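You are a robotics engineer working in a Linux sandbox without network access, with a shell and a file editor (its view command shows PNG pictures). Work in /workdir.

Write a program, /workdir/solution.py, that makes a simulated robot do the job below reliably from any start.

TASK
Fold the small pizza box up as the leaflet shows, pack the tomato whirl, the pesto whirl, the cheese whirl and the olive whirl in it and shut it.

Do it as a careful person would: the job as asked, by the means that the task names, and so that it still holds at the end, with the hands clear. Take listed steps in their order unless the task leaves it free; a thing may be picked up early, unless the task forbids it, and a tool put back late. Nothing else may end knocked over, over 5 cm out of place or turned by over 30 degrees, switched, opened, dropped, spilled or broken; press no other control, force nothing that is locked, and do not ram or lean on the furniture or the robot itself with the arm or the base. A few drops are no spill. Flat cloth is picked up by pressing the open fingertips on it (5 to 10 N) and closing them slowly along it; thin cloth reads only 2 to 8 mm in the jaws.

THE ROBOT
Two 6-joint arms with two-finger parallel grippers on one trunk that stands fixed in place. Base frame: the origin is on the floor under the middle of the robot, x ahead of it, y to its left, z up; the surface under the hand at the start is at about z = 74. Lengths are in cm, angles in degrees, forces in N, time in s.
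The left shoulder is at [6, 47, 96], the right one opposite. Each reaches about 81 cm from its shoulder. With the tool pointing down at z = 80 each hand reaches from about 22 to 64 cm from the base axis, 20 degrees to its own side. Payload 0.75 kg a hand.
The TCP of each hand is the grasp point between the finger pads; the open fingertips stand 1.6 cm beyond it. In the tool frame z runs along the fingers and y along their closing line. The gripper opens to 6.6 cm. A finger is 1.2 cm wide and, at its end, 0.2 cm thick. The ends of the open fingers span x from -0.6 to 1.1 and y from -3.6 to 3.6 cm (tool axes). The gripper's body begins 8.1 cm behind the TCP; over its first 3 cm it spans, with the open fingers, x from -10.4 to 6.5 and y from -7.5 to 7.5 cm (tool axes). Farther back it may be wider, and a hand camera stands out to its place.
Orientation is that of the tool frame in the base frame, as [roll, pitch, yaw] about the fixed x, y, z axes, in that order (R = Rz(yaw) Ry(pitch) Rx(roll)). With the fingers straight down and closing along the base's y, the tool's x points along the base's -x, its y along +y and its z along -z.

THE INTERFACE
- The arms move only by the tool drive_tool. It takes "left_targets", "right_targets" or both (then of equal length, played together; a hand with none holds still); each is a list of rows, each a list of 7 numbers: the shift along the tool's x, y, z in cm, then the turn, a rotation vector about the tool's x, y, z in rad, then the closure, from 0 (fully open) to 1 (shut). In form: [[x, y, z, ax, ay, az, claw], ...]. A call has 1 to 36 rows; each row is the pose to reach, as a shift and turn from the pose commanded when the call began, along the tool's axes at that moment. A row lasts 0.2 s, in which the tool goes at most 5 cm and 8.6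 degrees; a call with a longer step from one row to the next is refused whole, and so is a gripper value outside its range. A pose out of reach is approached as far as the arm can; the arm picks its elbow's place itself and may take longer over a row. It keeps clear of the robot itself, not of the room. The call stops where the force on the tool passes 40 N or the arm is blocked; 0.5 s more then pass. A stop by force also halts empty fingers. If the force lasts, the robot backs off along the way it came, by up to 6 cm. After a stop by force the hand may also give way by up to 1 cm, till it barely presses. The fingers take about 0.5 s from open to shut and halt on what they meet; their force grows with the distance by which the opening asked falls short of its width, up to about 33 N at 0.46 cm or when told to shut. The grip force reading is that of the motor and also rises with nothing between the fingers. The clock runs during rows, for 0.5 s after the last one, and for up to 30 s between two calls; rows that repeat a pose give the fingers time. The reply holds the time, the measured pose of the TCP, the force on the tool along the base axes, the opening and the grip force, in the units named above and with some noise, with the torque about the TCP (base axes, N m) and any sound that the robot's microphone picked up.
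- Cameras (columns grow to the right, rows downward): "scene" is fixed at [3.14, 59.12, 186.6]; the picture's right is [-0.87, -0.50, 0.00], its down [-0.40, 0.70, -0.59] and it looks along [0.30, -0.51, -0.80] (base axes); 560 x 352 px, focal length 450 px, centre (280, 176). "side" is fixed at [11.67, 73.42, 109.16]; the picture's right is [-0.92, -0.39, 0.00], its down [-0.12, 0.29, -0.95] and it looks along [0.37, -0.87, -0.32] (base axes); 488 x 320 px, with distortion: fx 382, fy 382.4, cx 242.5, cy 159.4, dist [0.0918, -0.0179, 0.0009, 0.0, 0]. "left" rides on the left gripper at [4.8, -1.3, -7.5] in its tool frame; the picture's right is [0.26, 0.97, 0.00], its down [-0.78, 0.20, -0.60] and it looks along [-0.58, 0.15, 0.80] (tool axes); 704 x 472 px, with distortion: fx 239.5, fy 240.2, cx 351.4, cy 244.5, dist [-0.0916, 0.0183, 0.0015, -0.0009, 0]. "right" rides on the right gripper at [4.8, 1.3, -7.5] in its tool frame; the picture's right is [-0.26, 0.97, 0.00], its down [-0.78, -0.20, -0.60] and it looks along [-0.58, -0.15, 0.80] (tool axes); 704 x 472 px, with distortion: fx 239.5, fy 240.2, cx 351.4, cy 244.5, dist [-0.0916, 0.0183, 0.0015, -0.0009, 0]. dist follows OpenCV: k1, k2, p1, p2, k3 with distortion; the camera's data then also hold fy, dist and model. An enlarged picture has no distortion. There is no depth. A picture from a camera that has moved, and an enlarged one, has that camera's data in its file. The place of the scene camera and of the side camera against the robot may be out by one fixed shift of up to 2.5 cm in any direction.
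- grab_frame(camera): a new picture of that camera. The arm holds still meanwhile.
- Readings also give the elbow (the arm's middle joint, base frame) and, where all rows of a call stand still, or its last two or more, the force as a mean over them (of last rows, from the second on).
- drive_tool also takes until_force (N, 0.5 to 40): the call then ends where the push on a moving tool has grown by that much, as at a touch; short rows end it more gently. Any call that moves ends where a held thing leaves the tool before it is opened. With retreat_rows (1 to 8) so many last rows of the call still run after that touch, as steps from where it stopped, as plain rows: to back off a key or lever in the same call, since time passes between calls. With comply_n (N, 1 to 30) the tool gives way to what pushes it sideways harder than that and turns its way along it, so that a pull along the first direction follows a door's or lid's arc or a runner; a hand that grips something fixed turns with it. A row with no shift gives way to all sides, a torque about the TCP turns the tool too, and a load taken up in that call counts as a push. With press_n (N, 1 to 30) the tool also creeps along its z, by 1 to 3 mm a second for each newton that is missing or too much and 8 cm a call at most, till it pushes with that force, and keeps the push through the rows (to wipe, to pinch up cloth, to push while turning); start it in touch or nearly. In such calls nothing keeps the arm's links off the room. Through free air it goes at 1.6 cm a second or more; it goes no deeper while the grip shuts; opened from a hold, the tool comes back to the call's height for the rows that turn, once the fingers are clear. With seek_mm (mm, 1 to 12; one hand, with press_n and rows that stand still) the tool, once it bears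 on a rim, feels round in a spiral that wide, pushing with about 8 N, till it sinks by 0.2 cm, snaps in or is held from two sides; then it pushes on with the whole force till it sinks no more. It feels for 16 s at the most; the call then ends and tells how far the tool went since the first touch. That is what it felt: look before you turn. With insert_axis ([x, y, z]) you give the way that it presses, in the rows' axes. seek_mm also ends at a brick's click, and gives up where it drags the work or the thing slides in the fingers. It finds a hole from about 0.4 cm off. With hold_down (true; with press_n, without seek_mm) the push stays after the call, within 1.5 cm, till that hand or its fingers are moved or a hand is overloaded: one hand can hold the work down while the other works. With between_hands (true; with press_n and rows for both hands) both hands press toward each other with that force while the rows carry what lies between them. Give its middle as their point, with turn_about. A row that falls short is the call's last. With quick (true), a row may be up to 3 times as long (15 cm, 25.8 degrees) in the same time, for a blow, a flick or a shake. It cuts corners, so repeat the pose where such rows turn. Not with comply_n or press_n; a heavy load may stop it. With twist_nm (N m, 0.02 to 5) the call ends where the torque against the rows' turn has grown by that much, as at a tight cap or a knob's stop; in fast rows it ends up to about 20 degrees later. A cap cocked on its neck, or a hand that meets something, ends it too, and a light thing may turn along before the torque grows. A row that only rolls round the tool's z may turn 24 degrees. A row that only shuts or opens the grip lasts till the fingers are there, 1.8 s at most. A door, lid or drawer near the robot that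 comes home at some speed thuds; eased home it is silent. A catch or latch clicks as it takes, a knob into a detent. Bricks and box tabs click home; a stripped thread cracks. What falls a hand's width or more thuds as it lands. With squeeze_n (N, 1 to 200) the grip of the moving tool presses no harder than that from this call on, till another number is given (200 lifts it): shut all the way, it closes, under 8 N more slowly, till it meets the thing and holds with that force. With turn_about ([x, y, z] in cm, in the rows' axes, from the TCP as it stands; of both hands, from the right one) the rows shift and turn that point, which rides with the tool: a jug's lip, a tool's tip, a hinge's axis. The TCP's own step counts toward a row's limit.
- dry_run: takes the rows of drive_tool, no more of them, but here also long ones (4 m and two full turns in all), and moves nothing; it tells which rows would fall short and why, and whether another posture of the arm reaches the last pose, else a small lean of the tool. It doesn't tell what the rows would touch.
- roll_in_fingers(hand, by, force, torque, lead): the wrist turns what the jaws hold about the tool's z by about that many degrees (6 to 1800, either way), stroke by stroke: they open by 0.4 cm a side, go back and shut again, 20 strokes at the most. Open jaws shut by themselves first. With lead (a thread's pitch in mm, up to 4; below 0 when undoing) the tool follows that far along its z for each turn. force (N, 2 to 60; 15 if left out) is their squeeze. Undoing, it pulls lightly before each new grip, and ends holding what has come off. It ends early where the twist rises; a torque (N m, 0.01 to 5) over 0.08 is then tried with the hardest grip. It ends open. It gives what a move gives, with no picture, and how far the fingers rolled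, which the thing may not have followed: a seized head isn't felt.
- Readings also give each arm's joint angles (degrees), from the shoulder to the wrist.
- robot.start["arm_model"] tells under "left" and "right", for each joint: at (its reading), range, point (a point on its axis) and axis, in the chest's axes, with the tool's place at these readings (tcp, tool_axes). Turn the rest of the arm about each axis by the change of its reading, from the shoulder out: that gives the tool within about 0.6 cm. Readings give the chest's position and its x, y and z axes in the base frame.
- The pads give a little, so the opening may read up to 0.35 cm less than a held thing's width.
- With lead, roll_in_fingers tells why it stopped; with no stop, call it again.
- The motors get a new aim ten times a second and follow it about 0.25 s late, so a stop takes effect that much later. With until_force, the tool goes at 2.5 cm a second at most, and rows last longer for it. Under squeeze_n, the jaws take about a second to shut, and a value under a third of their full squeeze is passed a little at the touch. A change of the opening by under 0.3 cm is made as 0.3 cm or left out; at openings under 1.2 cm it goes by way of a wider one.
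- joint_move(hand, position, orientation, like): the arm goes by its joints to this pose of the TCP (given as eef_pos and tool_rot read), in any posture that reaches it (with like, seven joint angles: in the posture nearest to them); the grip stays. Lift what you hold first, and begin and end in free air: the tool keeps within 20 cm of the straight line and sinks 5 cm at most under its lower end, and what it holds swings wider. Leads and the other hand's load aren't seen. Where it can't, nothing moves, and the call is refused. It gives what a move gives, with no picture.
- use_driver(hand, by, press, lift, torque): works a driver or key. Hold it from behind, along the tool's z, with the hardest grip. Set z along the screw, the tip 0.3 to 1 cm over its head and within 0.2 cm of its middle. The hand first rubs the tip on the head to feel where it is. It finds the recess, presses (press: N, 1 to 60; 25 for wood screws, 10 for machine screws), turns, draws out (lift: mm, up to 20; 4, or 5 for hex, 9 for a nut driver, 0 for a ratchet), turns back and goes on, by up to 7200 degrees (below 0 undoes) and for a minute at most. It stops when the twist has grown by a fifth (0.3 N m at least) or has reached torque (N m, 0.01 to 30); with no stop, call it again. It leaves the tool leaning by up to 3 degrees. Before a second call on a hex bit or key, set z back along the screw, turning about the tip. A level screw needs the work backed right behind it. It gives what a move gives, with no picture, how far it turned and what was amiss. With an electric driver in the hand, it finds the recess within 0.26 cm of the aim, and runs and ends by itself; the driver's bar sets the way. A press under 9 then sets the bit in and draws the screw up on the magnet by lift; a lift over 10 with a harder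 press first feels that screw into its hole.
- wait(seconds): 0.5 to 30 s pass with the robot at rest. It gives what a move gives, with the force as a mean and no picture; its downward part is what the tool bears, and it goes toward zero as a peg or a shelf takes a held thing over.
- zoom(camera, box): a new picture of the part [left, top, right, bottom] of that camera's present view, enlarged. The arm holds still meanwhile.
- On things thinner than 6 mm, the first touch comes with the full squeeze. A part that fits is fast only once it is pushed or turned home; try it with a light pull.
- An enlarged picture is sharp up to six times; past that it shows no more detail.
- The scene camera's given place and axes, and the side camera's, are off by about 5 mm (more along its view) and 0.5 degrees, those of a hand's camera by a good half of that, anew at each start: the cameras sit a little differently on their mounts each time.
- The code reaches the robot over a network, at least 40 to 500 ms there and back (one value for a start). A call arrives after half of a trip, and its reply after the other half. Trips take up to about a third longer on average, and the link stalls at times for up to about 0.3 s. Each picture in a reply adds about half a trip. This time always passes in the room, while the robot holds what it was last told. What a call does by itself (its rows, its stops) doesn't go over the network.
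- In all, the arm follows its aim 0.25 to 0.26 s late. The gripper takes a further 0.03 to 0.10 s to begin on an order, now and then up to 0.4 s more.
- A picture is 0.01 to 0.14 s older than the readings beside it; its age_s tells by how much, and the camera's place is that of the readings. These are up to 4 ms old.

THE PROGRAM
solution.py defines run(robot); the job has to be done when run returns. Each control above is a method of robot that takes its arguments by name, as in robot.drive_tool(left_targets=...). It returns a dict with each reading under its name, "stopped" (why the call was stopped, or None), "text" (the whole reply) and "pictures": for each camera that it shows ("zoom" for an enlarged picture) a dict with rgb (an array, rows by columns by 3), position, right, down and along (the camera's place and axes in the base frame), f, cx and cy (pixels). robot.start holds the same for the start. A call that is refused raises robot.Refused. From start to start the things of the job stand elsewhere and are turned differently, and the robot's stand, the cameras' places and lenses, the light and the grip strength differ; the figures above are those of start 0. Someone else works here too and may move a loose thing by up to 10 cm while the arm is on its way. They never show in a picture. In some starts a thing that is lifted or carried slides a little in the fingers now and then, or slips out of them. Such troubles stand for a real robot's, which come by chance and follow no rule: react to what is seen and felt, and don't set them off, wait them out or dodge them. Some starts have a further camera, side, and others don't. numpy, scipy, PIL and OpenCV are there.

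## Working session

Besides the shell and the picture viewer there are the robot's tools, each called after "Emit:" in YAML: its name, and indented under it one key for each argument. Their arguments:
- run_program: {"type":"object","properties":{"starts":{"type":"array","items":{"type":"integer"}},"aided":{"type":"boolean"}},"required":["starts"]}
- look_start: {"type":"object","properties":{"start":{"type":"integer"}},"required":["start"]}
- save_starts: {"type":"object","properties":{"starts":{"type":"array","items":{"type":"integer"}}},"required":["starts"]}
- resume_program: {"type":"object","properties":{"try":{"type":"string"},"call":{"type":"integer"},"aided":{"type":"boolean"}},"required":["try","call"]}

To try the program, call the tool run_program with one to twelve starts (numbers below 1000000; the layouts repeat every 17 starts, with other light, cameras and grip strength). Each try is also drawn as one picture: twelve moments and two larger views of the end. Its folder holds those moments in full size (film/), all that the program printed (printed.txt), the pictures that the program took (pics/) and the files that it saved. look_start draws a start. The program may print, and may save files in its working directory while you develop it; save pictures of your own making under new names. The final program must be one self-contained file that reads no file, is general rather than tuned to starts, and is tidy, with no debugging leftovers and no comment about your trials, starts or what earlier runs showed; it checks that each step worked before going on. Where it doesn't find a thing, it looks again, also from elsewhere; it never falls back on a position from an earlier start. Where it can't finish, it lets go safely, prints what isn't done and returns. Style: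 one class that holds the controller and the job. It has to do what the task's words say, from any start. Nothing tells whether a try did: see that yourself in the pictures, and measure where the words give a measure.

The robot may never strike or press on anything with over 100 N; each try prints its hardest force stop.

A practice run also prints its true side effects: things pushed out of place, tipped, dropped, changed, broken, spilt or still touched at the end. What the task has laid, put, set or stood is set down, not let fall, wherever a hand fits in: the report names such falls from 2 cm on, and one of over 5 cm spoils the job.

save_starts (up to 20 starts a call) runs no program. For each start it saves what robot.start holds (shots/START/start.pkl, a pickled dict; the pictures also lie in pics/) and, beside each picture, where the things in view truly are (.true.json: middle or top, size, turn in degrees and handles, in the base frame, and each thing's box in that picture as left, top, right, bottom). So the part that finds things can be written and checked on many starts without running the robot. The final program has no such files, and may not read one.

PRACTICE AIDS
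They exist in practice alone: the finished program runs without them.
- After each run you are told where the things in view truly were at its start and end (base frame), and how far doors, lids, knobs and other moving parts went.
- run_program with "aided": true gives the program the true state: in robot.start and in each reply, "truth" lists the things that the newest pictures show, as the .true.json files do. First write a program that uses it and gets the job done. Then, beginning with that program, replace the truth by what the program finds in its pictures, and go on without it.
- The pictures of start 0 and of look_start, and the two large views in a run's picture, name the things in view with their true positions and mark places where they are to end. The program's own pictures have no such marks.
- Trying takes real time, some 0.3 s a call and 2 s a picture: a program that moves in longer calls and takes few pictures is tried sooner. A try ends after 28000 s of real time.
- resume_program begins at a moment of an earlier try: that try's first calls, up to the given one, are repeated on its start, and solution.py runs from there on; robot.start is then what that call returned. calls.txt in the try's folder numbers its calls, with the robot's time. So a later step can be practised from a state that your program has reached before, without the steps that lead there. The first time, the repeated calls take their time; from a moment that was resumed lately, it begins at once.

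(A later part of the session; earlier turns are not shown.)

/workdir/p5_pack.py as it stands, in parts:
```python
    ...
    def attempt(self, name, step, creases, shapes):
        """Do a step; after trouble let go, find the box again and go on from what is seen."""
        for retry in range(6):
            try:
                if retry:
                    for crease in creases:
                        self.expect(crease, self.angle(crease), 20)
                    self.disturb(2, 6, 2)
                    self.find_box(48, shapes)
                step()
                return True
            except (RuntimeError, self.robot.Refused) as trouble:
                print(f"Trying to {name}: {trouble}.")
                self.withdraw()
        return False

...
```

Emit:
run_program:
  starts: [230,231,232,233,234,235,236,237]
  aided: true

```text
start 230: the program ran to its end; ended at 1590 s after 817 calls; force stops 5, the hardest at 40 N; side effects: none; picture: runs/106_start230/film.png
truly, at the start (base frame, cm): small pizza box middle [44.3, 6.6, 74.1], turned -179.0 degrees; tomato whirl middle [32.5, -37.8, 75.5], turned -96.0 degrees; small pizza box inside top [44.3, 6.4, 74.3], turned -179.0 degrees; pesto whirl middle [31.6, -46.3, 75.5], turned -26.0 degrees; cheese whirl middle [41.1, -38.7, 75.5], turned 44.0 degrees; olive whirl middle [40.2, -47.2, 75.5], turned 114.0 degrees; small pizza box right back ear middle [33.8, -4.8, 74.1], turned to 0.0 degrees (shut 90.0, open 0.0); small pizza box right side middle [33.5, 6.4, 74.1], turned to -0.0 degrees (shut 90.0, open 0.0); small pizza box back wall middle [44.5, -4.6, 74.1], turned to -0.0 degrees (shut 90.0, open 0.0); small pizza box right lid wing middle [35.0, -15.9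, 74.1], turned to 0.0 degrees (shut 90.0, open 0.0); small baking tray middle [36.3, -42.5, 74.5], turned -96.0 degrees; small pizza box right front ear middle [33.3, 17.6, 74.1], turned to -0.0 degrees (shut 90.0, open 0.0); small pizza box lid middle [44.7, -15.3, 74.1], turned to 0.0 degrees (shut 90.0, open 0.0); small pizza box front wall middle [44.0, 17.8, 74.1], turned to -0.0 degrees (shut 90.0, open 0.0); small pizza box lid flap middle [44.9, -25.6, 74.1], turned to 0.0 degrees (shut 90.0, open 0.0); small pizza box left back ear middle [55.2, -4.4, 74.1], turned to 0.0 degrees (shut 90.0, open 0.0)
truly, at the end (base frame, cm): small pizza box middle [39.3, 7.4, 74.1], turned -175.0 degrees; tomato whirl middle [37.2, 5.1, 75.4], turned -93.0 degrees; small pizza box inside top [39.3, 7.2, 74.3], turned -175.0 degrees; pesto whirl middle [44.1, 5.1, 75.4], turned -25.0 degrees; cheese whirl middle [37.0, 11.4, 75.4], turned 53.0 degrees; olive whirl middle [43.9, 12.2, 75.4], turned 119.0 degrees; small pizza box lid flap middle [41.3, -15.8, 90.3], turned to 54.4 degrees (shut 90.0, open 0.0); small pizza box right lid wing middle [32.9, -10.6, 83.4], turned to 84.1 degrees (shut 90.0, open 0.0); small pizza box lid middle [40.9, -11.3, 81.9], turned to 35.0 degrees (shut 90.0, open 0.0); small pizza box wall top middle [38.6, 15.7, 79.3], turned to 85.9 degrees (shut 90.0, open 0.0); small pizza box front wall middle [38.5, 16.0, 76.7], turned to 89.4 degrees (shut 90.0, open 0.0); small pizza box right front ear middle [33.3, 15.2, 76.8], turned to 89.6 degrees (shut 90.0, open 0.0); small pizza box left lid wing middle [48.5, -9.3, 83.4], turned to 89.6 degrees (shut 90.0, open 0.0); small baking tray middle [36.3, -42.5, 74.5], turned -96.0 degrees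; small pizza box inner wall middle [38.6, 15.3, 76.8], turned to 93.3 degrees (shut 90.0, open 0.0); small pizza box left front ear middle [43.8, 16.1, 76.8], turned to 89.6 degrees (shut 90.0, open 0.0)
truly, parts that move: small pizza box right back ear turns from 90 (shut) to 0 (open) degrees: 0 at the start, -4.3 to 172 on the way, 96 at the end; small pizza box right side turns from 90 (shut) to 0 (open) degrees: -0 at the start, -0 to 136.9 on the way, 88.9 at the end; small pizza box back wall turns from 90 (shut) to 0 (open) degrees: -0 at the start, -1 to 90.6 on the way, 36.2 at the end; small pizza box right lid wing turns from 90 (shut) to 0 (open) degrees: 0 at the start, 0 to 166.7 on the way, 84.1 at the end; small pizza box right front ear turns from 90 (shut) to 0 (open) degrees: -0 at the start, -4.3 to 150 on the way, 89.6 at the end; small pizza box lid turns from 90 (shut) to 0 (open) degrees: 0 at the start, -0.1 to 72.4 on the way, 35 at the end; small pizza box front wall turns from 90 (shut) to 0 (open) degrees: -0 at the start, -0.1 to 90.5 on the way, 89.4 at the end; small pizza box lid flap turns from 90 (shut) to 0 (open) degrees: 0 at the start, 0 to 108.9 on the way, 54.4 at the end

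start 231: the program ran to its end; ended at 1923 s after 1018 calls; force stops 2, the hardest at 40 N; side effects: wj box back is still touched; picture: runs/106_start231/film.png
truly, at the start (base frame, cm): small pizza box middle [35.1, 14.5, 74.1], turned -177.0 degrees; tomato whirl middle [45.2, -30.1, 75.5], turned -96.0 degrees; small pizza box inside top [35.2, 14.4, 74.3], turned -177.0 degrees; pesto whirl middle [44.3, -38.6, 75.5], turned -26.0 degrees; cheese whirl middle [53.8, -31.0, 75.5], turned 44.0 degrees; olive whirl middle [52.9, -39.5, 75.5], turned 114.0 degrees; small pizza box back wall middle [35.7, 3.3, 74.1], turned to -0.0 degrees (shut 90.0, open 0.0); small pizza box lid middle [36.3, -7.4, 74.1], turned to 0.0 degrees (shut 90.0, open 0.0); small pizza box right back ear middle [25.1, 2.8, 74.1], turned to 0.0 degrees (shut 90.0, open 0.0); small pizza box right lid wing middle [26.7, -8.2, 74.1], turned to 0.0 degrees (shut 90.0, open 0.0); small pizza box left back ear middle [46.4, 3.9, 74.1], turned to 0.0 degrees (shut 90.0, open 0.0); small baking tray middle [49.1, -34.8, 74.5], turned -96.0 degrees; small pizza box left lid wing middle [46.0, -7.2, 74.1], turned to 0.0 degrees (shut 90.0, open 0.0); small pizza box right side middle [24.4, 13.9, 74.1], turned to -0.0 degrees (shut 90.0, open 0.0); small pizza box lid flap middle [36.9, -17.6, 74.1], turned to 0.0 degrees (shut 90.0, open 0.0); small pizza box left side middle [45.8, 15.1, 74.1], turned to -0.0 degrees (shut 90.0, open 0.0)
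truly, at the end (base frame, cm): small pizza box middle [31.4, -26.3, 86.1], turned -179.0 degrees; tomato whirl middle [31.2, -24.8, 85.8], turned -177.0 degrees; small pizza box inside top [31.4, -26.1, 86.2], turned -179.0 degrees; pesto whirl middle [36.3, -24.7, 85.9], turned 1.0 degrees; cheese whirl middle [31.1, -24.8, 80.8], turned 2.0 degrees; olive whirl middle [36.7, -24.7, 80.9], turned -180.0 degrees; small pizza box back wall middle [31.1, -25.3, 96.9], turned to 31.8 degrees (shut 90.0, open 0.0); small pizza box left back ear middle [36.5, -23.8, 94.4], turned to 94.2 degrees (shut 90.0, open 0.0); small pizza box right back ear middle [25.8, -24.0, 94.0], turned to 95.7 degrees (shut 90.0, open 0.0); small pizza box lid middle [30.8, -16.2, 101.5], turned to 43.3 degrees (shut 90.0, open 0.0); small pizza box left lid wing middle [38.5, -15.2, 99.9], turned to 90.9 degrees (shut 90.0, open 0.0); small pizza box right lid wing middle [23.1, -15.4, 99.5], turned to 88.6 degrees (shut 90.0, open 0.0); small pizza box left side middle [39.5, -23.6, 86.3], turned to 88.9 degrees (shut 90.0, open 0.0); small pizza box right side middle [23.1, -23.8, 85.9], turned to 88.9 degrees (shut 90.0, open 0.0); small pizza box lid flap middle [30.7, -6.9, 102.3], turned to 62.3 degrees (shut 90.0, open 0.0); small pizza box inner wall middle [31.5, -23.4, 78.2], turned to 93.8 degrees (shut 90.0, open 0.0)
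truly, parts that move: small pizza box back wall turns from 90 (shut) to 0 (open) degrees: -0 at the start, -2.7 to 91.5 on the way, 31.8 at the end; small pizza box lid turns from 90 (shut) to 0 (open) degrees: 0 at the start, -0.1 to 76 on the way, 43.3 at the end; small pizza box right back ear turns from 90 (shut) to 0 (open) degrees: 0 at the start, -5.2 to 172 on the way, 95.7 at the end; small pizza box right lid wing turns from 90 (shut) to 0 (open) degrees: 0 at the start, 0 to 170.6 on the way, 88.6 at the end; small pizza box left back ear turns from 90 (shut) to 0 (open) degrees: 0 at the start, -13.8 to 172 on the way, 94.2 at the end; small pizza box left lid wing turns from 90 (shut) to 0 (open) degrees: 0 at the start, 0 to 171.2 on the way, 90.9 at the end; small pizza box right side turns from 90 (shut) to 0 (open) degrees: -0 at the start, -0 to 137.4 on the way, 88.9 at the end; small pizza box lid flap turns from 90 (shut) to 0 (open) degrees: 0 at the start, 0 to 120.9 on the way, 62.3 at the end

start 232: the program ran to its end; ended at 1943 s after 1015 calls; force stops 1, the hardest at 40 N; side effects: wj box back is still touched; picture: runs/106_start232/film.png
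truly, at the start (base frame, cm): small pizza box middle [49.6, 9.8, 74.1], turned 175.0 degrees; tomato whirl middle [29.5, -34.1, 75.5], turned -92.0 degrees; small pizza box inside top [49.5, 9.6, 74.3], turned 175.0 degrees; pesto whirl middle [29.2, -42.7, 75.5], turned -22.0 degrees; cheese whirl middle [38.1, -34.4, 75.5], turned 48.0 degrees; olive whirl middle [37.8, -43.0, 75.5], turned 118.0 degrees; small pizza box right back ear middle [38.0, -0.5, 74.1], turned to 0.0 degrees (shut 90.0, open 0.0); small pizza box right side middle [38.9, 10.7, 74.1], turned to -0.0 degrees (shut 90.0, open 0.0); small baking tray middle [33.7, -38.5, 74.5], turned -92.0 degrees; small pizza box back wall middle [48.6, -1.4, 74.1], turned to -0.0 degrees (shut 90.0, open 0.0); small pizza box right lid wing middle [38.0, -11.6, 74.1], turned to 0.0 degrees (shut 90.0, open 0.0); small pizza box lid middle [47.7, -12.1, 74.1], turned to 0.0 degrees (shut 90.0, open 0.0); small pizza box right front ear middle [39.8, 21.9, 74.1], turned to -0.0 degrees (shut 90.0, open 0.0); small pizza box lid flap middle [46.9, -22.3, 74.1], turned to 0.0 degrees (shut 90.0, open 0.0); small pizza box left back ear middle [59.3, -2.3, 74.1], turned to 0.0 degrees (shut 90.0, open 0.0); small pizza box front wall middle [50.5, 21.0, 74.1], turned to -0.0 degrees (shut 90.0, open 0.0)
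truly, at the end (base frame, cm): small pizza box middle [31.7, -26.1, 86.1], turned 180.0 degrees; tomato whirl middle [26.5, -24.1, 80.9], turned -57.0 degrees; small pizza box inside top [31.7, -25.9, 86.3], turned 180.0 degrees; pesto whirl middle [22.1, -10.5, 76.5], turned 146.0 degrees; cheese whirl middle [31.7, -24.2, 81.0], turned 9.0 degrees; olive whirl middle [37.0, -24.2, 81.1], turned 176.0 degrees; small pizza box back wall middle [31.4, -25.5, 97.0], turned to 34.7 degrees (shut 90.0, open 0.0); small pizza box left back ear middle [36.9, -24.2, 94.6], turned to 93.3 degrees (shut 90.0, open 0.0); small pizza box right back ear middle [26.2, -24.1, 94.3], turned to 94.6 degrees (shut 90.0, open 0.0); small pizza box lid middle [31.3, -16.4, 101.4], turned to 44.5 degrees (shut 90.0, open 0.0); small pizza box left lid wing middle [39.1, -15.5, 99.8], turned to 90.2 degrees (shut 90.0, open 0.0); small pizza box right lid wing middle [23.7, -15.5, 99.4], turned to 89.6 degrees (shut 90.0, open 0.0); small pizza box left side middle [39.9, -23.5, 86.6], turned to 88.9 degrees (shut 90.0, open 0.0); small pizza box right side middle [23.5, -23.5, 86.1], turned to 88.8 degrees (shut 90.0, open 0.0); small pizza box lid flap middle [31.3, -7.1, 102.1], turned to 61.9 degrees (shut 90.0, open 0.0); small pizza box inner wall middle [32.0, -22.8, 78.4], turned to 95.5 degrees (shut 90.0, open 0.0)
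truly, parts that move: small pizza box right back ear turns from 90 (shut) to 0 (open) degrees: 0 at the start, -5.8 to 172 on the way, 94.6 at the end; small pizza box right side turns from 90 (shut) to 0 (open) degrees: -0 at the start, -0 to 137.8 on the way, 88.8 at the end; small pizza box back wall turns from 90 (shut) to 0 (open) degrees: -0 at the start, -0.8 to 91.4 on the way, 34.7 at the end; small pizza box right lid wing turns from 90 (shut) to 0 (open) degrees: 0 at the start, 0 to 172 on the way, 89.6 at the end; small pizza box lid turns from 90 (shut) to 0 (open) degrees: 0 at the start, -1.1 to 75.9 on the way, 44.5 at the end; small pizza box right front ear turns from 90 (shut) to 0 (open) degrees: -0 at the start, -5.8 to 147 on the way, 89.6 at the end; small pizza box lid flap turns from 90 (shut) to 0 (open) degrees: 0 at the start, 0 to 117.1 on the way, 61.9 at the end; small pizza box left back ear turns from 90 (shut) to 0 (open) degrees: 0 at the start, -21.6 to 172 on the way, 93.3 at the end

start 233: the program ran to its end; ended at 1638 s after 893 calls; force stops 0; side effects: none; picture: runs/106_start233/film.png
truly, at the start (base frame, cm): small pizza box middle [49.4, 20.4, 74.1], turned 172.0 degrees; tomato whirl middle [40.5, -30.3, 75.5], turned -88.0 degrees; small pizza box inside top [49.4, 20.2, 74.3], turned 172.0 degrees; pesto whirl middle [40.7, -38.9, 75.5], turned -18.0 degrees; cheese whirl middle [49.1, -30.0, 75.5], turned 52.0 degrees; olive whirl middle [49.3, -38.6, 75.5], turned 122.0 degrees; small pizza box right lid wing middle [36.6, -0.2, 74.1], turned to 0.0 degrees (shut 90.0, open 0.0); small pizza box right back ear middle [37.2, 10.9, 74.1], turned to 0.0 degrees (shut 90.0, open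 0.0); small pizza box lid middle [46.2, -1.3, 74.1], turned to 0.0 degrees (shut 90.0, open 0.0); small pizza box back wall middle [47.8, 9.2, 74.1], turned to -0.0 degrees (shut 90.0, open 0.0); small pizza box right side middle [38.8, 21.9, 74.1], turned to -0.0 degrees (shut 90.0, open 0.0); small pizza box lid flap middle [44.7, -11.5, 74.1], turned to 0.0 degrees (shut 90.0, open 0.0); small pizza box left lid wing middle [55.7, -3.1, 74.1], turned to 0.0 degrees (shut 90.0, open 0.0); small pizza box left back ear middle [58.4, 7.7, 74.1], turned to 0.0 degrees (shut 90.0, open 0.0); small baking tray middle [44.9, -34.4, 74.5], turned -88.0 degrees; small pizza box right front ear middle [40.5, 33.0, 74.1], turned to -0.0 degrees (shut 90.0, open 0.0)
truly, at the end (base frame, cm): small pizza box middle [39.0, 9.3, 74.1], turned -180.0 degrees; tomato whirl middle [37.8, 6.4, 75.4], turned -124.0 degrees; small pizza box inside top [39.0, 9.1, 74.3], turned -180.0 degrees; pesto whirl middle [44.0, 6.5, 75.4], turned -67.0 degrees; cheese whirl middle [37.2, 12.6, 75.4], turned 73.0 degrees; olive whirl middle [43.1, 13.2, 75.4], turned 125.0 degrees; small pizza box lid flap middle [39.1, -2.2, 95.5], turned to 56.6 degrees (shut 90.0, open 0.0); small pizza box wall top middle [39.0, 17.7, 79.3], turned to 83.1 degrees (shut 90.0, open 0.0); small pizza box right front ear middle [33.7, 17.6, 76.8], turned to 89.6 degrees (shut 90.0, open 0.0); small pizza box lid middle [39.1, -3.3, 86.1], turned to 37.1 degrees (shut 90.0, open 0.0); small pizza box front wall middle [39.0, 18.0, 76.7], turned to 89.5 degrees (shut 90.0, open 0.0); small baking tray middle [44.9, -34.4, 74.5], turned -88.0 degrees; small pizza box inner wall middle [39.0, 17.3, 76.8], turned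 to 96.1 degrees (shut 90.0, open 0.0); small pizza box right lid wing middle [31.5, -1.4, 86.6], turned to 91.4 degrees (shut 90.0, open 0.0); small pizza box left front ear middle [44.2, 17.7, 76.8], turned to 89.6 degrees (shut 90.0, open 0.0); small pizza box left lid wing middle [46.8, -1.3, 86.6], turned to 91.4 degrees (shut 90.0, open 0.0)
truly, parts that move: small pizza box right lid wing turns from 90 (shut) to 0 (open) degrees: 0 at the start, 0 to 172 on the way, 91.4 at the end; small pizza box right back ear turns from 90 (shut) to 0 (open) degrees: 0 at the start, -6.8 to 172 on the way, 95.2 at the end; small pizza box lid turns from 90 (shut) to 0 (open) degrees: 0 at the start, -1.3 to 68.6 on the way, 37.1 at the end; small pizza box back wall turns from 90 (shut) to 0 (open) degrees: -0 at the start, -0.7 to 90.7 on the way, 66.4 at the end; small pizza box right side turns from 90 (shut) to 0 (open) degrees: -0 at the start, -0 to 138.4 on the way, 88.8 at the end; small pizza box lid flap turns from 90 (shut) to 0 (open) degrees: 0 at the start, 0 to 110 on the way, 56.6 at the end; small pizza box left lid wing turns from 90 (shut) to 0 (open) degrees: 0 at the start, 0 to 172 on the way, 91.4 at the end; small pizza box left back ear turns from 90 (shut) to 0 (open) degrees: 0 at the start, -10.7 to 172 on the way, 95 at the end

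start 234: the program ran to its end; ended at 1637 s after 865 calls; force stops 5, the hardest at 40 N; side effects: wj box back is still touched; picture: runs/106_start234/film.png
truly, at the start (base frame, cm): small pizza box middle [33.2, 10.9, 74.1], turned -160.0 degrees; tomato whirl middle [32.8, -33.2, 75.5], turned -116.0 degrees; small pizza box inside top [33.2, 10.8, 74.3], turned -160.0 degrees; pesto whirl middle [28.9, -40.9, 75.5], turned -46.0 degrees; cheese whirl middle [40.5, -37.0, 75.5], turned 24.0 degrees; olive whirl middle [36.6, -44.7, 75.5], turned 94.0 degrees; small pizza box right back ear middle [26.9, -3.2, 74.1], turned to 0.0 degrees (shut 90.0, open 0.0); small pizza box right lid wing middle [31.5, -13.3, 74.1], turned to 0.0 degrees (shut 90.0, open 0.0); small pizza box back wall middle [37.0, 0.4, 74.1], turned to -0.0 degrees (shut 90.0, open 0.0); small pizza box lid middle [40.6, -9.7, 74.1], turned to 0.0 degrees (shut 90.0, open 0.0); small pizza box right side middle [23.1, 7.3, 74.1], turned to 0.0 degrees (shut 90.0, open 0.0); small baking tray middle [34.7, -38.9, 74.5], turned -116.0 degrees; small pizza box left back ear middle [47.0, 4.0, 74.1], turned to 0.0 degrees (shut 90.0, open 0.0); small pizza box lid flap middle [44.0, -19.3, 74.1], turned to 0.0 degrees (shut 90.0, open 0.0); small pizza box left lid wing middle [49.8, -6.8, 74.1], turned to 0.0 degrees (shut 90.0, open 0.0); small pizza box left side middle [43.3, 14.5, 74.1], turned to -0.0 degrees (shut 90.0, open 0.0)
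truly, at the end (base frame, cm): small pizza box middle [31.6, -26.4, 86.4], turned 180.0 degrees; tomato whirl middle [31.0, -15.4, 75.1], turned 58.0 degrees; small pizza box inside top [31.6, -26.2, 86.6], turned 180.0 degrees; pesto whirl middle [38.1, -19.0, 76.4], turned 80.0 degrees; cheese whirl middle [29.8, -18.7, 76.6], turned 3.0 degrees; olive whirl middle [37.0, -22.1, 79.8], turned -105.0 degrees; small pizza box back wall middle [31.4, -25.2, 97.3], turned to 31.0 degrees (shut 90.0, open 0.0); small pizza box left back ear middle [36.8, -23.9, 94.7], turned to 92.2 degrees (shut 90.0, open 0.0); small pizza box right back ear middle [26.1, -23.8, 94.5], turned to 93.0 degrees (shut 90.0, open 0.0); small pizza box lid middle [31.3, -16.3, 102.4], turned to 38.5 degrees (shut 90.0, open 0.0); small pizza box left lid wing middle [39.1, -15.3, 100.8], turned to 88.9 degrees (shut 90.0, open 0.0); small pizza box right lid wing middle [23.7, -15.2, 100.5], turned to 89.9 degrees (shut 90.0, open 0.0); small pizza box left side middle [39.8, -23.8, 86.6], turned to 88.9 degrees (shut 90.0, open 0.0); small pizza box right side middle [23.4, -23.8, 86.2], turned to 88.9 degrees (shut 90.0, open 0.0); small pizza box lid flap middle [31.3, -7.0, 104.1], turned to 57.1 degrees (shut 90.0, open 0.0); small pizza box inner wall middle [31.8, -23.7, 78.4], turned to 94.3 degrees (shut 90.0, open 0.0)
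truly, parts that move: small pizza box right back ear turns from 90 (shut) to 0 (open) degrees: 0 at the start, -7.7 to 172 on the way, 93 at the end; small pizza box right lid wing turns from 90 (shut) to 0 (open) degrees: 0 at the start, 0 to 172 on the way, 89.9 at the end; small pizza box back wall turns from 90 (shut) to 0 (open) degrees: -0 at the start, -0.5 to 91.4 on the way, 31 at the end; small pizza box lid turns from 90 (shut) to 0 (open) degrees: 0 at the start, -0.1 to 67.9 on the way, 38.5 at the end; small pizza box right side turns from 90 (shut) to 0 (open) degrees: 0 at the start, 0 to 137.8 on the way, 88.9 at the end; small pizza box left back ear turns from 90 (shut) to 0 (open) degrees: 0 at the start, -18.1 to 172 on the way, 92.2 at the end; small pizza box lid flap turns from 90 (shut) to 0 (open) degrees: 0 at the start, 0 to 115.6 on the way, 57.1 at the end; small pizza box left lid wing turns from 90 (shut) to 0 (open) degrees: 0 at the start, 0 to 170.6 on the way, 88.9 at the end

start 235: the program ran to its end; ended at 1727 s after 861 calls; force stops 2, the hardest at 40 N; side effects: wj box back is still touched; picture: runs/106_start235/film.png
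truly, at the start (base frame, cm): small pizza box middle [33.1, 11.2, 74.1], turned 161.0 degrees; tomato whirl middle [28.0, -39.0, 75.5], turned -93.0 degrees; small pizza box inside top [33.1, 11.1, 74.3], turned 161.0 degrees; pesto whirl middle [27.6, -47.5, 75.5], turned -23.0 degrees; cheese whirl middle [36.6, -39.4, 75.5], turned 47.0 degrees; olive whirl middle [36.2, -48.0, 75.5], turned 117.0 degrees; small pizza box back wall middle [29.5, 0.6, 74.1], turned to -0.0 degrees (shut 90.0, open 0.0); small pizza box lid middle [26.0, -9.5, 74.1], turned to 0.0 degrees (shut 90.0, open 0.0); small pizza box left back ear middle [39.6, -2.8, 74.1], turned to 0.0 degrees (shut 90.0, open 0.0); small pizza box left lid wing middle [35.0, -12.9, 74.1], turned to 0.0 degrees (shut 90.0, open 0.0); small pizza box right lid wing middle [16.7, -6.6, 74.1], turned to 0.0 degrees (shut 90.0, open 0.0); small pizza box right back ear middle [19.4, 4.2, 74.1], turned to 0.0 degrees (shut 90.0, open 0.0); small pizza box lid flap middle [22.7, -19.2, 74.1], turned to 0.0 degrees (shut 90.0, open 0.0); small baking tray middle [32.1, -43.5, 74.5], turned -93.0 degrees; small pizza box left side middle [43.3, 7.8, 74.1], turned to -0.0 degrees (shut 90.0, open 0.0); small pizza box right side middle [23.0, 14.7, 74.1], turned to -0.0 degrees (shut 90.0, open 0.0)
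truly, at the end (base frame, cm): small pizza box middle [31.0, -26.4, 86.2], turned -180.0 degrees; tomato whirl middle [25.6, -24.8, 84.2], turned -178.0 degrees; small pizza box inside top [31.0, -26.3, 86.4], turned -180.0 degrees; pesto whirl middle [32.9, -25.0, 84.7], turned -160.0 degrees; cheese whirl middle [29.5, -24.9, 80.9], turned 3.0 degrees; olive whirl middle [36.6, -24.8, 81.2], turned 176.0 degrees; small pizza box back wall middle [30.6, -25.6, 97.1], turned to 32.3 degrees (shut 90.0, open 0.0); small pizza box left back ear middle [36.1, -24.2, 94.5], turned to 98.1 degrees (shut 90.0, open 0.0); small pizza box right back ear middle [25.3, -24.2, 94.4], turned to 91.6 degrees (shut 90.0, open 0.0); small pizza box lid middle [30.3, -16.8, 102.5], turned to 37.6 degrees (shut 90.0, open 0.0); small pizza box left lid wing middle [38.0, -15.7, 101.1], turned to 92.9 degrees (shut 90.0, open 0.0); small pizza box right lid wing middle [22.6, -15.7, 100.5], turned to 87.4 degrees (shut 90.0, open 0.0); small pizza box left side middle [39.2, -23.8, 86.7], turned to 88.9 degrees (shut 90.0, open 0.0); small pizza box right side middle [22.8, -23.9, 86.0], turned to 88.9 degrees (shut 90.0, open 0.0); small pizza box lid flap middle [30.2, -7.5, 104.4], turned to 56.0 degrees (shut 90.0, open 0.0); small pizza box inner wall middle [31.3, -23.4, 78.4], turned to 95.0 degrees (shut 90.0, open 0.0)
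truly, parts that move: small pizza box back wall turns from 90 (shut) to 0 (open) degrees: -0 at the start, -0.4 to 91.4 on the way, 32.3 at the end; small pizza box lid turns from 90 (shut) to 0 (open) degrees: 0 at the start, -0.1 to 67.9 on the way, 37.6 at the end; small pizza box left back ear turns from 90 (shut) to 0 (open) degrees: 0 at the start, -16.5 to 172 on the way, 98.1 at the end; small pizza box left lid wing turns from 90 (shut) to 0 (open) degrees: 0 at the start, 0 to 171.3 on the way, 92.9 at the end; small pizza box right lid wing turns from 90 (shut) to 0 (open) degrees: 0 at the start, 0 to 168.6 on the way, 87.4 at the end; small pizza box right back ear turns from 90 (shut) to 0 (open) degrees: 0 at the start, -9.1 to 172 on the way, 91.6 at the end; small pizza box lid flap turns from 90 (shut) to 0 (open) degrees: 0 at the start, 0 to 112.4 on the way, 56 at the end; small pizza box left side turns from 90 (shut) to 0 (open) degrees: -0 at the start, -0 to 141.6 on the way, 88.9 at the end

start 236: the program ran to its end; ended at 1483 s after 790 calls; force stops 1, the hardest at 40 N; side effects: none; picture: runs/106_start236/film.png
truly, at the start (base frame, cm): small pizza box middle [31.0, 19.3, 74.1], turned -108.0 degrees; tomato whirl middle [56.8, -17.4, 75.5], turned -50.0 degrees; small pizza box inside top [31.1, 19.2, 74.3], turned -108.0 degrees; pesto whirl middle [62.4, -23.9, 75.5], turned 20.0 degrees; cheese whirl middle [63.4, -11.8, 75.5], turned 90.0 degrees; olive whirl middle [68.9, -18.4, 75.5], turned 160.0 degrees; small pizza box right back ear middle [38.3, 5.7, 74.1], turned to 0.0 degrees (shut 90.0, open 0.0); small pizza box right side middle [27.7, 9.1, 74.1], turned to -0.0 degrees (shut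 90.0, open 0.0); small pizza box back wall middle [41.7, 15.8, 74.1], turned to -0.0 degrees (shut 90.0, open 0.0); small pizza box right lid wing middle [49.2, 3.2, 74.1], turned to 0.0 degrees (shut 90.0, open 0.0); small pizza box right front ear middle [17.0, 12.6, 74.1], turned to -0.0 degrees (shut 90.0, open 0.0); small pizza box lid middle [51.9, 12.6, 74.1], turned to 0.0 degrees (shut 90.0, open 0.0); small pizza box front wall middle [20.3, 22.7, 74.1], turned to -0.0 degrees (shut 90.0, open 0.0); small pizza box left back ear middle [44.9, 26.0, 74.1], turned to 0.0 degrees (shut 90.0, open 0.0); small pizza box left side middle [34.3, 29.5, 74.1], turned to -0.0 degrees (shut 90.0, open 0.0); small pizza box wall top middle [17.5, 23.6, 74.1], turned to -0.0 degrees (shut 90.0, open 0.0)
truly, at the end (base frame, cm): small pizza box middle [35.1, 7.6, 74.1], turned -179.0 degrees; tomato whirl middle [33.0, 5.2, 75.4], turned -30.0 degrees; small pizza box inside top [35.1, 7.4, 74.3], turned -179.0 degrees; pesto whirl middle [39.5, 5.2, 75.4], turned 16.0 degrees; cheese whirl middle [33.6, 11.5, 75.4], turned 93.0 degrees; olive whirl middle [40.1, 12.4, 75.4], turned 166.0 degrees; small pizza box wall top middle [35.0, 15.9, 79.3], turned to 82.9 degrees (shut 90.0, open 0.0); small pizza box front wall middle [35.0, 16.2, 76.7], turned to 89.5 degrees (shut 90.0, open 0.0); small pizza box inner wall middle [35.0, 15.5, 76.8], turned to 96.2 degrees (shut 90.0, open 0.0); small pizza box right front ear middle [29.7, 15.8, 76.7], turned to 89.6 degrees (shut 90.0, open 0.0); small pizza box left front ear middle [40.2, 16.0, 76.7], turned to 89.6 degrees (shut 90.0, open 0.0); small pizza box lid flap middle [35.0, 15.1, 76.5], turned to 85.7 degrees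 (shut 90.0, open 0.0); small pizza box lid middle [35.1, 6.9, 78.9], turned to 94.1 degrees (shut 90.0, open 0.0); small pizza box back wall middle [35.3, -1.2, 76.7], turned to 88.0 degrees (shut 90.0, open 0.0); small pizza box right back ear middle [30.0, -0.8, 76.7], turned to 91.7 degrees (shut 90.0, open 0.0); small pizza box right side middle [27.0, 7.4, 76.7], turned to 89.7 degrees (shut 90.0, open 0.0)
truly, parts that move: small pizza box right back ear turns from 90 (shut) to 0 (open) degrees: 0 at the start, -7.9 to 172 on the way, 91.7 at the end; small pizza box right side turns from 90 (shut) to 0 (open) degrees: -0 at the start, -0 to 138.5 on the way, 89.7 at the end; small pizza box back wall turns from 90 (shut) to 0 (open) degrees: -0 at the start, -1 to 90.6 on the way, 88 at the end; small pizza box right lid wing turns from 90 (shut) to 0 (open) degrees: 0 at the start, 0 to 169.7 on the way, 88.7 at the end; small pizza box right front ear turns from 90 (shut) to 0 (open) degrees: -0 at the start, -7.9 to 148.8 on the way, 89.6 at the end; small pizza box lid turns from 90 (shut) to 0 (open) degrees: 0 at the start, -1.4 to 94.1 on the way, 94.1 at the end; small pizza box front wall turns from 90 (shut) to 0 (open) degrees: -0 at the start, -0 to 90.5 on the way, 89.5 at the end; small pizza box left back ear turns from 90 (shut) to 0 (open) degrees: 0 at the start, -9.3 to 172 on the way, 91.6 at the end

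start 237: the program ran to its end; ended at 1921 s after 981 calls; force stops 3, the hardest at 40 N; side effects: wj box back is still touched; picture: runs/106_start237/film.png
truly, at the start (base frame, cm): small pizza box middle [35.6, 9.7, 74.1], turned 173.0 degrees; tomato whirl middle [31.8, -39.0, 75.5], turned -69.0 degrees; small pizza box inside top [35.6, 9.5, 74.3], turned 173.0 degrees; pesto whirl middle [34.8, -47.0, 75.5], turned 1.0 degrees; cheese whirl middle [39.8, -35.9, 75.5], turned 71.0 degrees; olive whirl middle [42.9, -44.0, 75.5], turned 141.0 degrees; small pizza box back wall middle [34.2, -1.5, 74.1], turned to -0.0 degrees (shut 90.0, open 0.0); small pizza box right back ear middle [23.6, -0.1, 74.1], turned to 0.0 degrees (shut 90.0, open 0.0); small pizza box right side middle [24.9, 11.0, 74.1], turned to -0.0 degrees (shut 90.0, open 0.0); small pizza box right lid wing middle [23.2, -11.2, 74.1], turned to 0.0 degrees (shut 90.0, open 0.0); small pizza box lid middle [32.8, -12.1, 74.1], turned to 0.0 degrees (shut 90.0, open 0.0); small pizza box left back ear middle [44.8, -2.8, 74.1], turned to 0.0 degrees (shut 90.0, open 0.0); small pizza box left side middle [46.2, 8.3, 74.1], turned to -0.0 degrees (shut 90.0, open 0.0); small pizza box left lid wing middle [42.4, -13.6, 74.1], turned to 0.0 degrees (shut 90.0, open 0.0); small baking tray middle [37.3, -41.5, 74.5], turned -69.0 degrees; small pizza box front wall middle [37.0, 20.8, 74.1], turned to -0.0 degrees (shut 90.0, open 0.0)
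truly, at the end (base frame, cm): small pizza box middle [32.0, -26.1, 86.2], turned 179.0 degrees; tomato whirl middle [30.1, -24.7, 86.0], turned -24.0 degrees; small pizza box inside top [32.0, -26.0, 86.4], turned 179.0 degrees; pesto whirl middle [35.6, -24.9, 86.1], turned -2.0 degrees; cheese whirl middle [30.3, -24.4, 81.0], turned 5.0 degrees; olive whirl middle [36.1, -24.6, 81.1], turned 176.0 degrees; small pizza box back wall middle [31.7, -25.4, 97.1], turned to 33.1 degrees (shut 90.0, open 0.0); small pizza box left back ear middle [37.1, -24.2, 94.4], turned to 98.1 degrees (shut 90.0, open 0.0); small pizza box right back ear middle [26.6, -24.0, 94.2], turned to 96.3 degrees (shut 90.0, open 0.0); small pizza box lid middle [31.9, -16.1, 100.8], turned to 50.0 degrees (shut 90.0, open 0.0); small pizza box left lid wing middle [39.7, -15.6, 99.1], turned to 89.2 degrees (shut 90.0, open 0.0); small pizza box right lid wing middle [24.3, -15.2, 98.7], turned to 92.9 degrees (shut 90.0, open 0.0); small pizza box left side middle [40.2, -23.7, 86.6], turned to 90.7 degrees (shut 90.0, open 0.0); small pizza box right side middle [23.9, -23.4, 86.2], turned to 90.7 degrees (shut 90.0, open 0.0); small pizza box lid flap middle [32.1, -6.8, 100.6], turned to 61.8 degrees (shut 90.0, open 0.0); small pizza box inner wall middle [32.2, -23.0, 78.4], turned to 93.9 degrees (shut 90.0, open 0.0)
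truly, parts that move: small pizza box back wall turns from 90 (shut) to 0 (open) degrees: -0 at the start, -0.8 to 91.4 on the way, 33.1 at the end; small pizza box right back ear turns from 90 (shut) to 0 (open) degrees: 0 at the start, -7.3 to 172 on the way, 96.3 at the end; small pizza box right side turns from 90 (shut) to 0 (open) degrees: -0 at the start, -0 to 138.6 on the way, 90.7 at the end; small pizza box right lid wing turns from 90 (shut) to 0 (open) degrees: 0 at the start, 0 to 172 on the way, 92.9 at the end; small pizza box lid turns from 90 (shut) to 0 (open) degrees: 0 at the start, -1.2 to 83.8 on the way, 50 at the end; small pizza box left back ear turns from 90 (shut) to 0 (open) degrees: 0 at the start, -12 to 172 on the way, 98.1 at the end; small pizza box left side turns from 90 (shut) to 0 (open) degrees: -0 at the start, -0 to 140.8 on the way, 90.7 at the end; small pizza box left lid wing turns from 90 (shut) to 0 (open) degrees: 0 at the start, 0 to 171.8 on the way, 89.2 at the end
```

```bash
cd /workdir && cp old/sol_101.py solution.py; for d in runs/106_start*; do echo "$(basename $d | cut -c10-) $(grep -h '^FAULTS' $d/log.txt) | $(grep -h '^Trying' $d/log.txt | sed 's/Trying to //' | cut -c1-58 | tr '\n' '|')"; done; sed -n '/def by_wing/,/def over_hinge/p' p4_job.py p5_pack.py | sed -n '/def on_lid/,/def stand_back/p'
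```

```text
230 FAULTS ['again', 'carry', 'early'] 2 | pack the whirls: injected.|shut the lid: injected.|shut the lid: the right hand was stopped.|shut the lid: the right hand was stopped.|shut the lid: the box isn't where it was expected.|shut the lid: the box isn't where it was expected.|shut the lid: the right hand was stopped.|
231 FAULTS ['carry', 'tuck'] 3 | pack the whirls: injected.|shut the lid: injected.|shut the lid: the right hand was stopped.|shut the lid: the box isn't where it was expected.|shut the lid: the box isn't to be seen.|shut the lid: the box isn't to be seen.|shut the lid: the box isn't to be seen.|
232 FAULTS ['carry', 'tuck'] 1 | pack the whirls: injected.|shut the lid: injected.|shut the lid: the right hand was stopped.|shut the lid: the box isn't where it was expected.|shut the lid: the box isn't to be seen.|shut the lid: the box isn't to be seen.|shut the lid: the box isn't to be seen.|
233 FAULTS ['carry', 'lowered'] 1 | pack the whirls: injected.|shut the lid: the box isn't where it was expected.|shut the lid: the box isn't where it was expected.|shut the lid: the box isn't where it was expected.|shut the lid: injected.|shut the lid: the box isn't where it was expected.|shut the lid: the box isn't where it was expected.|
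234 FAULTS ['carry', 'lowered'] 1 | pack the whirls: injected.|shut the lid: injected.|shut the lid: the right hand was stopped.|shut the lid: the box isn't where it was expected.|shut the lid: the box isn't to be seen.|shut the lid: the box isn't to be seen.|shut the lid: the box isn't to be seen.|
235 FAULTS ['carry', 'lowered'] 1 | pack the whirls: injected.|shut the lid: injected.|shut the lid: the right hand was stopped.|shut the lid: the box isn't where it was expected.|shut the lid: the box isn't to be seen.|shut the lid: the box isn't to be seen.|shut the lid: the box isn't to be seen.|
236 FAULTS ['carry', 'early'] 1 | pack the whirls: injected.|shut the lid: injected.|
237 FAULTS ['again', 'carry', 'tuck'] 4 | pack the whirls: injected.|shut the lid: injected.|shut the lid: the box isn't where it was expected.|shut the lid: the box isn't where it was expected.|shut the lid: the right hand was stopped.|shut the lid: the box isn't where it was expected.|shut the lid: the box isn't to be seen.|
    def on_lid(self, reach, back, lid, clear=0.0):
        """A place on the outside of the lid, as y and z in the box frame, at these angles."""
        point, turn = self.placed("lid", (0, 13.75 + reach), {"back": back, "lid": lid})
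        return self.in_box(point - (CARD / 2 + clear) * turn[:, 2])[1:]

    def behind(self, y, z, lean, width=None):
        """The right hand's open jaws behind the lid, one above the other, placed by the upper fingertip."""
        width = np.clip(z - 4, 1.5, OPEN) if width is None else width
        return self.jaws(self.job("right", "back", (0, 8.65), -1), 8.65 - y, -lean, width, z)

    def under(self, back, lid, clear=0.0):
        """The right hand's upper finger under the lid's far edge, at these angles."""
        slant = np.radians(max(60, back + lid))
        return self.behind(*(self.on_lid(16.3, back, lid, clear) - 2.5 * np.array([np.cos(slant), np.sin(slant)])), 55)

    def push_lid(self):
        """Push the sloping lid up by its far edge till the back wall is upright."""
        first, lid = self.angle("back"), self.angle("lid")
        y, z = self.on_lid(16.3, first, lid)
        self.travel("right", self.behind(y + 3, z + 4, 55), 0.2)
        self.go("right", self.behind(y + 2, z - 2, 55), self.under(first, lid, 1))
        self.go("right", *[self.under(back, lid) for back in np.linspace(first, 98, 11)], step=1.5, hold=1)

    def stand_back(self):
```

```bash
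cd /workdir && for n in 234 236; do echo "--- $n"; awk '/^FAULT (lowered|tuck|early)/{f=1} f' runs/106_start$n/log.txt | head -22 | cut -c1-170; done
```

```text
--- 234
FAULT lowered 778
Trying to shut the lid: injected.
   779 back_off l at -0.0,-18.2,20.5 e -0.0,-0.1,0.4 w6.6/6.6 g0 F-0,-2,-8 | 
   780 back_off r at -0.4,8.7,15.3 e -0.2,-0.0,0.2 w6.6/6.6 g0 F-0,1,-7 | ba=66 li=46 @=35.5,6.7,180
   783 settle r at 3.2,33.9,24.2 e -0.0,-0.1,0.2 w6.6/6.6 g0 F9,8,1 | li=37
 785 look l ok 31/88 [9, 25, 31, 13, 16, 11] box 35.2,6.1,180 e(-0.3,-0.6,-0) ba=51 li=35/37
 787 look l ok 40/128 [40, 23] box 35.2,6.3,180 e(-0.3,-0.4,-0) 
   788 settle l at -0.0,-10.9,3.8 e -0.0,-0.0,-0.1 w6.6/6.6 g0 F-7,5,5 | ba=48
   789 lower_lid l at -0.1,-9.2,3.8 e -0.1,-0.0,-0.1 w6.6/6.6 g0 F-6,5,6 | @=35.4,6.6,180
   790 travel r at 3.0,34.4,25.7 e -0.1,0.0,0.2 w6.6/6.6 g0 F1,1,-7 | @=35.4,6.4,180
   793 push_back r at -0.4,9.1,3.5 e -0.4,0.5,-0.1 w0.7/0.7 g0 F-7,-15,6 | ba=90 @=35.6,6.6,181
   794 lower_lid r at -2.2,8.4,7.5 e -2.2,1.3,0.7 w6.5/6.6 g0 F2,-22,2 | rbe=114 lbe=114 @=37.0,7.4,182 tilt19
   795 lower_lid r at -2.5,8.5,6.9 e -2.5,1.8,0.5 w6.4/6.6 g0 F-5,-33,13 | @=37.1,7.6,182 tilt19
   796 lower_lid r at -2.9,8.7,6.4 e -2.9,2.1,0.3 w6.4/6.6 g0 F-6,-34,12 | rbe=116 lbe=116 @=37.3,7.8,183 tilt16
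   797 lower_lid r at -3.2,9.1,5.8 e -3.2,2.7,-0.1 w6.3/6.5 g0 F-5,-38,11 | rbe=118 @=37.6,8.0,183 tilt13
   !! 798 ['stopped in row 3 (right hand): the force on the tool passed its limit at 40 N (the readings are from after the']
   798 lower_lid r STOP at -3.3,9.3,5.4 e 0.0,0.0,0.0 w6.6/6.3 g0 F6,2,1 | rbe=104 lbe=104 @=37.7,8.2,183 tilt11
Trying to shut the lid: the right hand was stopped.
   799 back_off l at -0.7,-14.4,11.1 e 0.2,0.3,0.2 w6.6/6.6 g0 F8,-4,-7 | rbe=93 ba=78 li=41 lbe=92 @=37.6,9.1,183
   800 back_off r at -3.1,11.8,15.0 e 0.0,-0.1,0.3 w6.6/6.6 g0 F8,9,-5 | ba=53 li=39 @=37.6,9.3,183
   802 travel r at -3.0,11.8,26.1 e 0.0,-0.0,0.5 w6.6/6.6 g0 F0,2,-7 | ba=49 li=37
 806 look l ok 45/122 [13, 28, 45, 24, 17, 22] box 37.4,8.3,183 e(-0.2,-1.0,-0) ba=54 li=35/37
--- 236
FAULT early 721
 723 look l ok 50/117 [34, 50] box 35.9,6.2,181 e(0.5,-0.1,1) lbe=92/84
   725 lower_lid l at 0.0,-9.2,3.7 e 0.0,-0.0,-0.2 w6.6/6.6 g0 F-8,6,5 | @=35.4,6.1,181
   727 settle r at 0.3,32.5,16.9 e 0.3,-0.0,0.1 w6.4/6.6 g0 F2,1,4 | @=35.4,6.0,181
   730 push_lid r at -0.2,27.7,5.6 e -0.2,-0.0,-0.2 w3.1/2.9 g0 F-4,-2,6 | 
   731 push_lid r at 0.0,8.1,16.3 e 0.0,0.0,0.1 w6.6/6.6 g0 F-10,-11,2 | li=12
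   732 lower_lid r at -0.1,8.2,13.5 e -0.1,0.0,0.2 w6.6/6.6 g0 F-9,-10,3 | ba=90 li=15
   733 lower_lid r at -0.2,7.8,11.4 e -0.2,0.0,0.3 w6.6/6.6 g0 F-8,-11,4 | li=21 lbe=91
   734 lower_lid r at -0.1,7.3,9.7 e -0.1,-0.0,0.4 w6.6/6.6 g0 F-8,-9,7 | li=29 @=35.4,5.9,181
   735 lower_lid r at -0.2,7.2,8.6 e -0.2,-0.2,0.5 w6.6/6.6 g0 F-9,-10,6 | li=36
   736 lower_lid r at -0.2,7.4,7.8 e -0.2,-0.2,0.5 w6.6/6.6 g0 F-8,-10,4 | li=42
Trying to shut the lid: injected.
   737 back_off l at -0.3,-12.7,12.3 e -0.0,0.0,0.2 w6.6/6.6 g0 F9,-4,-6 | 
   738 back_off r at -0.1,10.6,16.5 e 0.1,-0.1,0.0 w6.6/6.6 g0 F-2,-1,-9 | ba=70 li=27 @=35.3,7.4,181
   740 settle r at 4.6,33.9,24.3 e 0.1,-0.3,0.4 w6.6/6.6 g0 F10,8,2 | ba=44 li=20
 742 look l ok 38/99 [17, 38, 37, 20, 14, 13] box 35.5,6.7,181 e(0.2,-0.7,0) ba=48 li=16/20
 744 look l ok 48/121 [23, 48] box 35.8,7.3,182 e(0.5,-0.1,1) 
   748 lower_lid l at 0.0,-9.3,3.9 e 0.0,-0.1,-0.0 w6.6/6.6 g0 F-8,7,6 | @=35.3,7.3,181
   751 settle r at -0.1,24.4,19.7 e -0.1,0.0,0.0 w6.6/6.6 g0 F2,1,5 | @=35.3,7.2,181
   752 push_lid r at 0.1,21.1,13.0 e 0.1,-0.1,-0.0 w6.6/6.6 g0 F-9,-6,4 | 
   753 push_lid r at -0.0,4.3,15.1 e -0.0,0.1,0.0 w6.6/6.6 g0 F-9,-12,3 | li=32
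   754 lower_lid r at -0.1,6.0,12.4 e -0.1,0.1,-0.1 w6.6/6.6 g0 F2,1,4 | ba=86
```

```bash
cd /workdir && awk '/^== 10/{f=1} f' runs/106_start233/log.txt | grep -E "look|Trying|==|FAULT|bring" | cut -c1-175 | head -40; sed -n '/    def hover/,/    def carried_to/p' job.py
```

```text
== 10 pack the whirls: ok t=1487 | rw=92 rbe=95 li=-1 ba=26 rs=89 fl=57 lw=91 lbe=82 rfe=90 fr=90 ls=89 to=84 lfe=90 in=95 @=38.4,7.8,180
  823 bring [ 38.5   7.3 179. ] -> [ 39.   9. 180.]
 825 look l FAIL 12/87 [12, -14] box 38.3,7.4,179 e(-0.1,-0.4,-1) lbe=96/82
Trying to shut the lid: the box isn't where it was expected.
 829 look l ok 30/81 [30, 22, 14, 11, 13, 13] box 38.3,7.1,180 e(-0.1,-0.7,-0) ba=28 li=-0/-1
  829 bring [ 38.3   7.1 179.5] -> [ 39.   9. 180.]
 831 look l FAIL 9/82 [9, 9] box 38.1,7.3,177 e(-0.3,-0.5,-3) lbe=95/82
Trying to shut the lid: the box isn't where it was expected.
 835 look l ok 31/93 [31, 23, 12, 10, 12, 12, -4, -7, 4, 4, 4, -3] box 38.3,6.8,178 e(-0.1,-1.0,-2) ba=17 li=-0/-1
  835 bring [ 38.3   6.8 178.5] -> [ 38.  11. 180.]
 837 look l FAIL 10/73 [10, -19] box 38.0,7.1,179 e(-0.4,-0.7,-1) lbe=94/82
Trying to shut the lid: the box isn't where it was expected.
 841 look l ok 31/83 [31, 22, 20, 9, 11, 15] box 38.6,6.9,179 e(0.2,-0.9,-1) ba=28 li=-0/-1
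  841 bring [ 38.6   6.9 179.2] -> [ 39.   9. 180.]
 843 look l ok 14/69 [14, 5] box 38.2,7.2,179 e(-0.2,-0.6,-1) lbe=95/82
 852 look l ok 16/72 [16, -17] box 38.8,9.0,179 e(-0.3,-0.5,-2) lbe=95/82
 854 look l ok 26/127 [26, 27] box 39.2,8.6,180 e(0.1,-0.9,-1) 
FAULT lowered 873
Trying to shut the lid: injected.
 879 look l ok 42/106 [16, 42, 32, 16, 11, 11] box 39.3,8.8,181 e(0.3,-0.5,1) ba=57 li=29/37
 881 look l FAIL 18/134 [18, 15] box 39.2,8.5,180 e(0.2,-0.8,0) 
Trying to shut the lid: the box isn't where it was expected.
 887 look l ok 39/101 [19, 39, 31, 17, 10, 11] box 39.2,8.7,180 e(0.2,-0.6,0) ba=57 li=30/37
 889 look l FAIL 20/133 [20, 16] box 39.2,8.4,180 e(0.2,-0.9,0) 
Trying to shut the lid: the box isn't where it was expected.
== 11 shut the lid: FAILED t=1638 | rw=91 rbe=95 li=37 ba=66 rs=89 fl=57 lw=91 lbe=95 rfe=90 fr=90 ls=89 to=83 lfe=90 in=96 @=39.0,9.3,180
    def hover(self, hand, place, shapes=()):
        """Bring the hand over a pose that depends on the box, look, and correct till it is there."""
        for _ in range(4):
            self.travel(hand, place())
            self.look(hand, shapes)
            if np.linalg.norm(place().tip - self.pose(hand)[0]) < 1.5:
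                return

    def carried_to(self, places, points):
```

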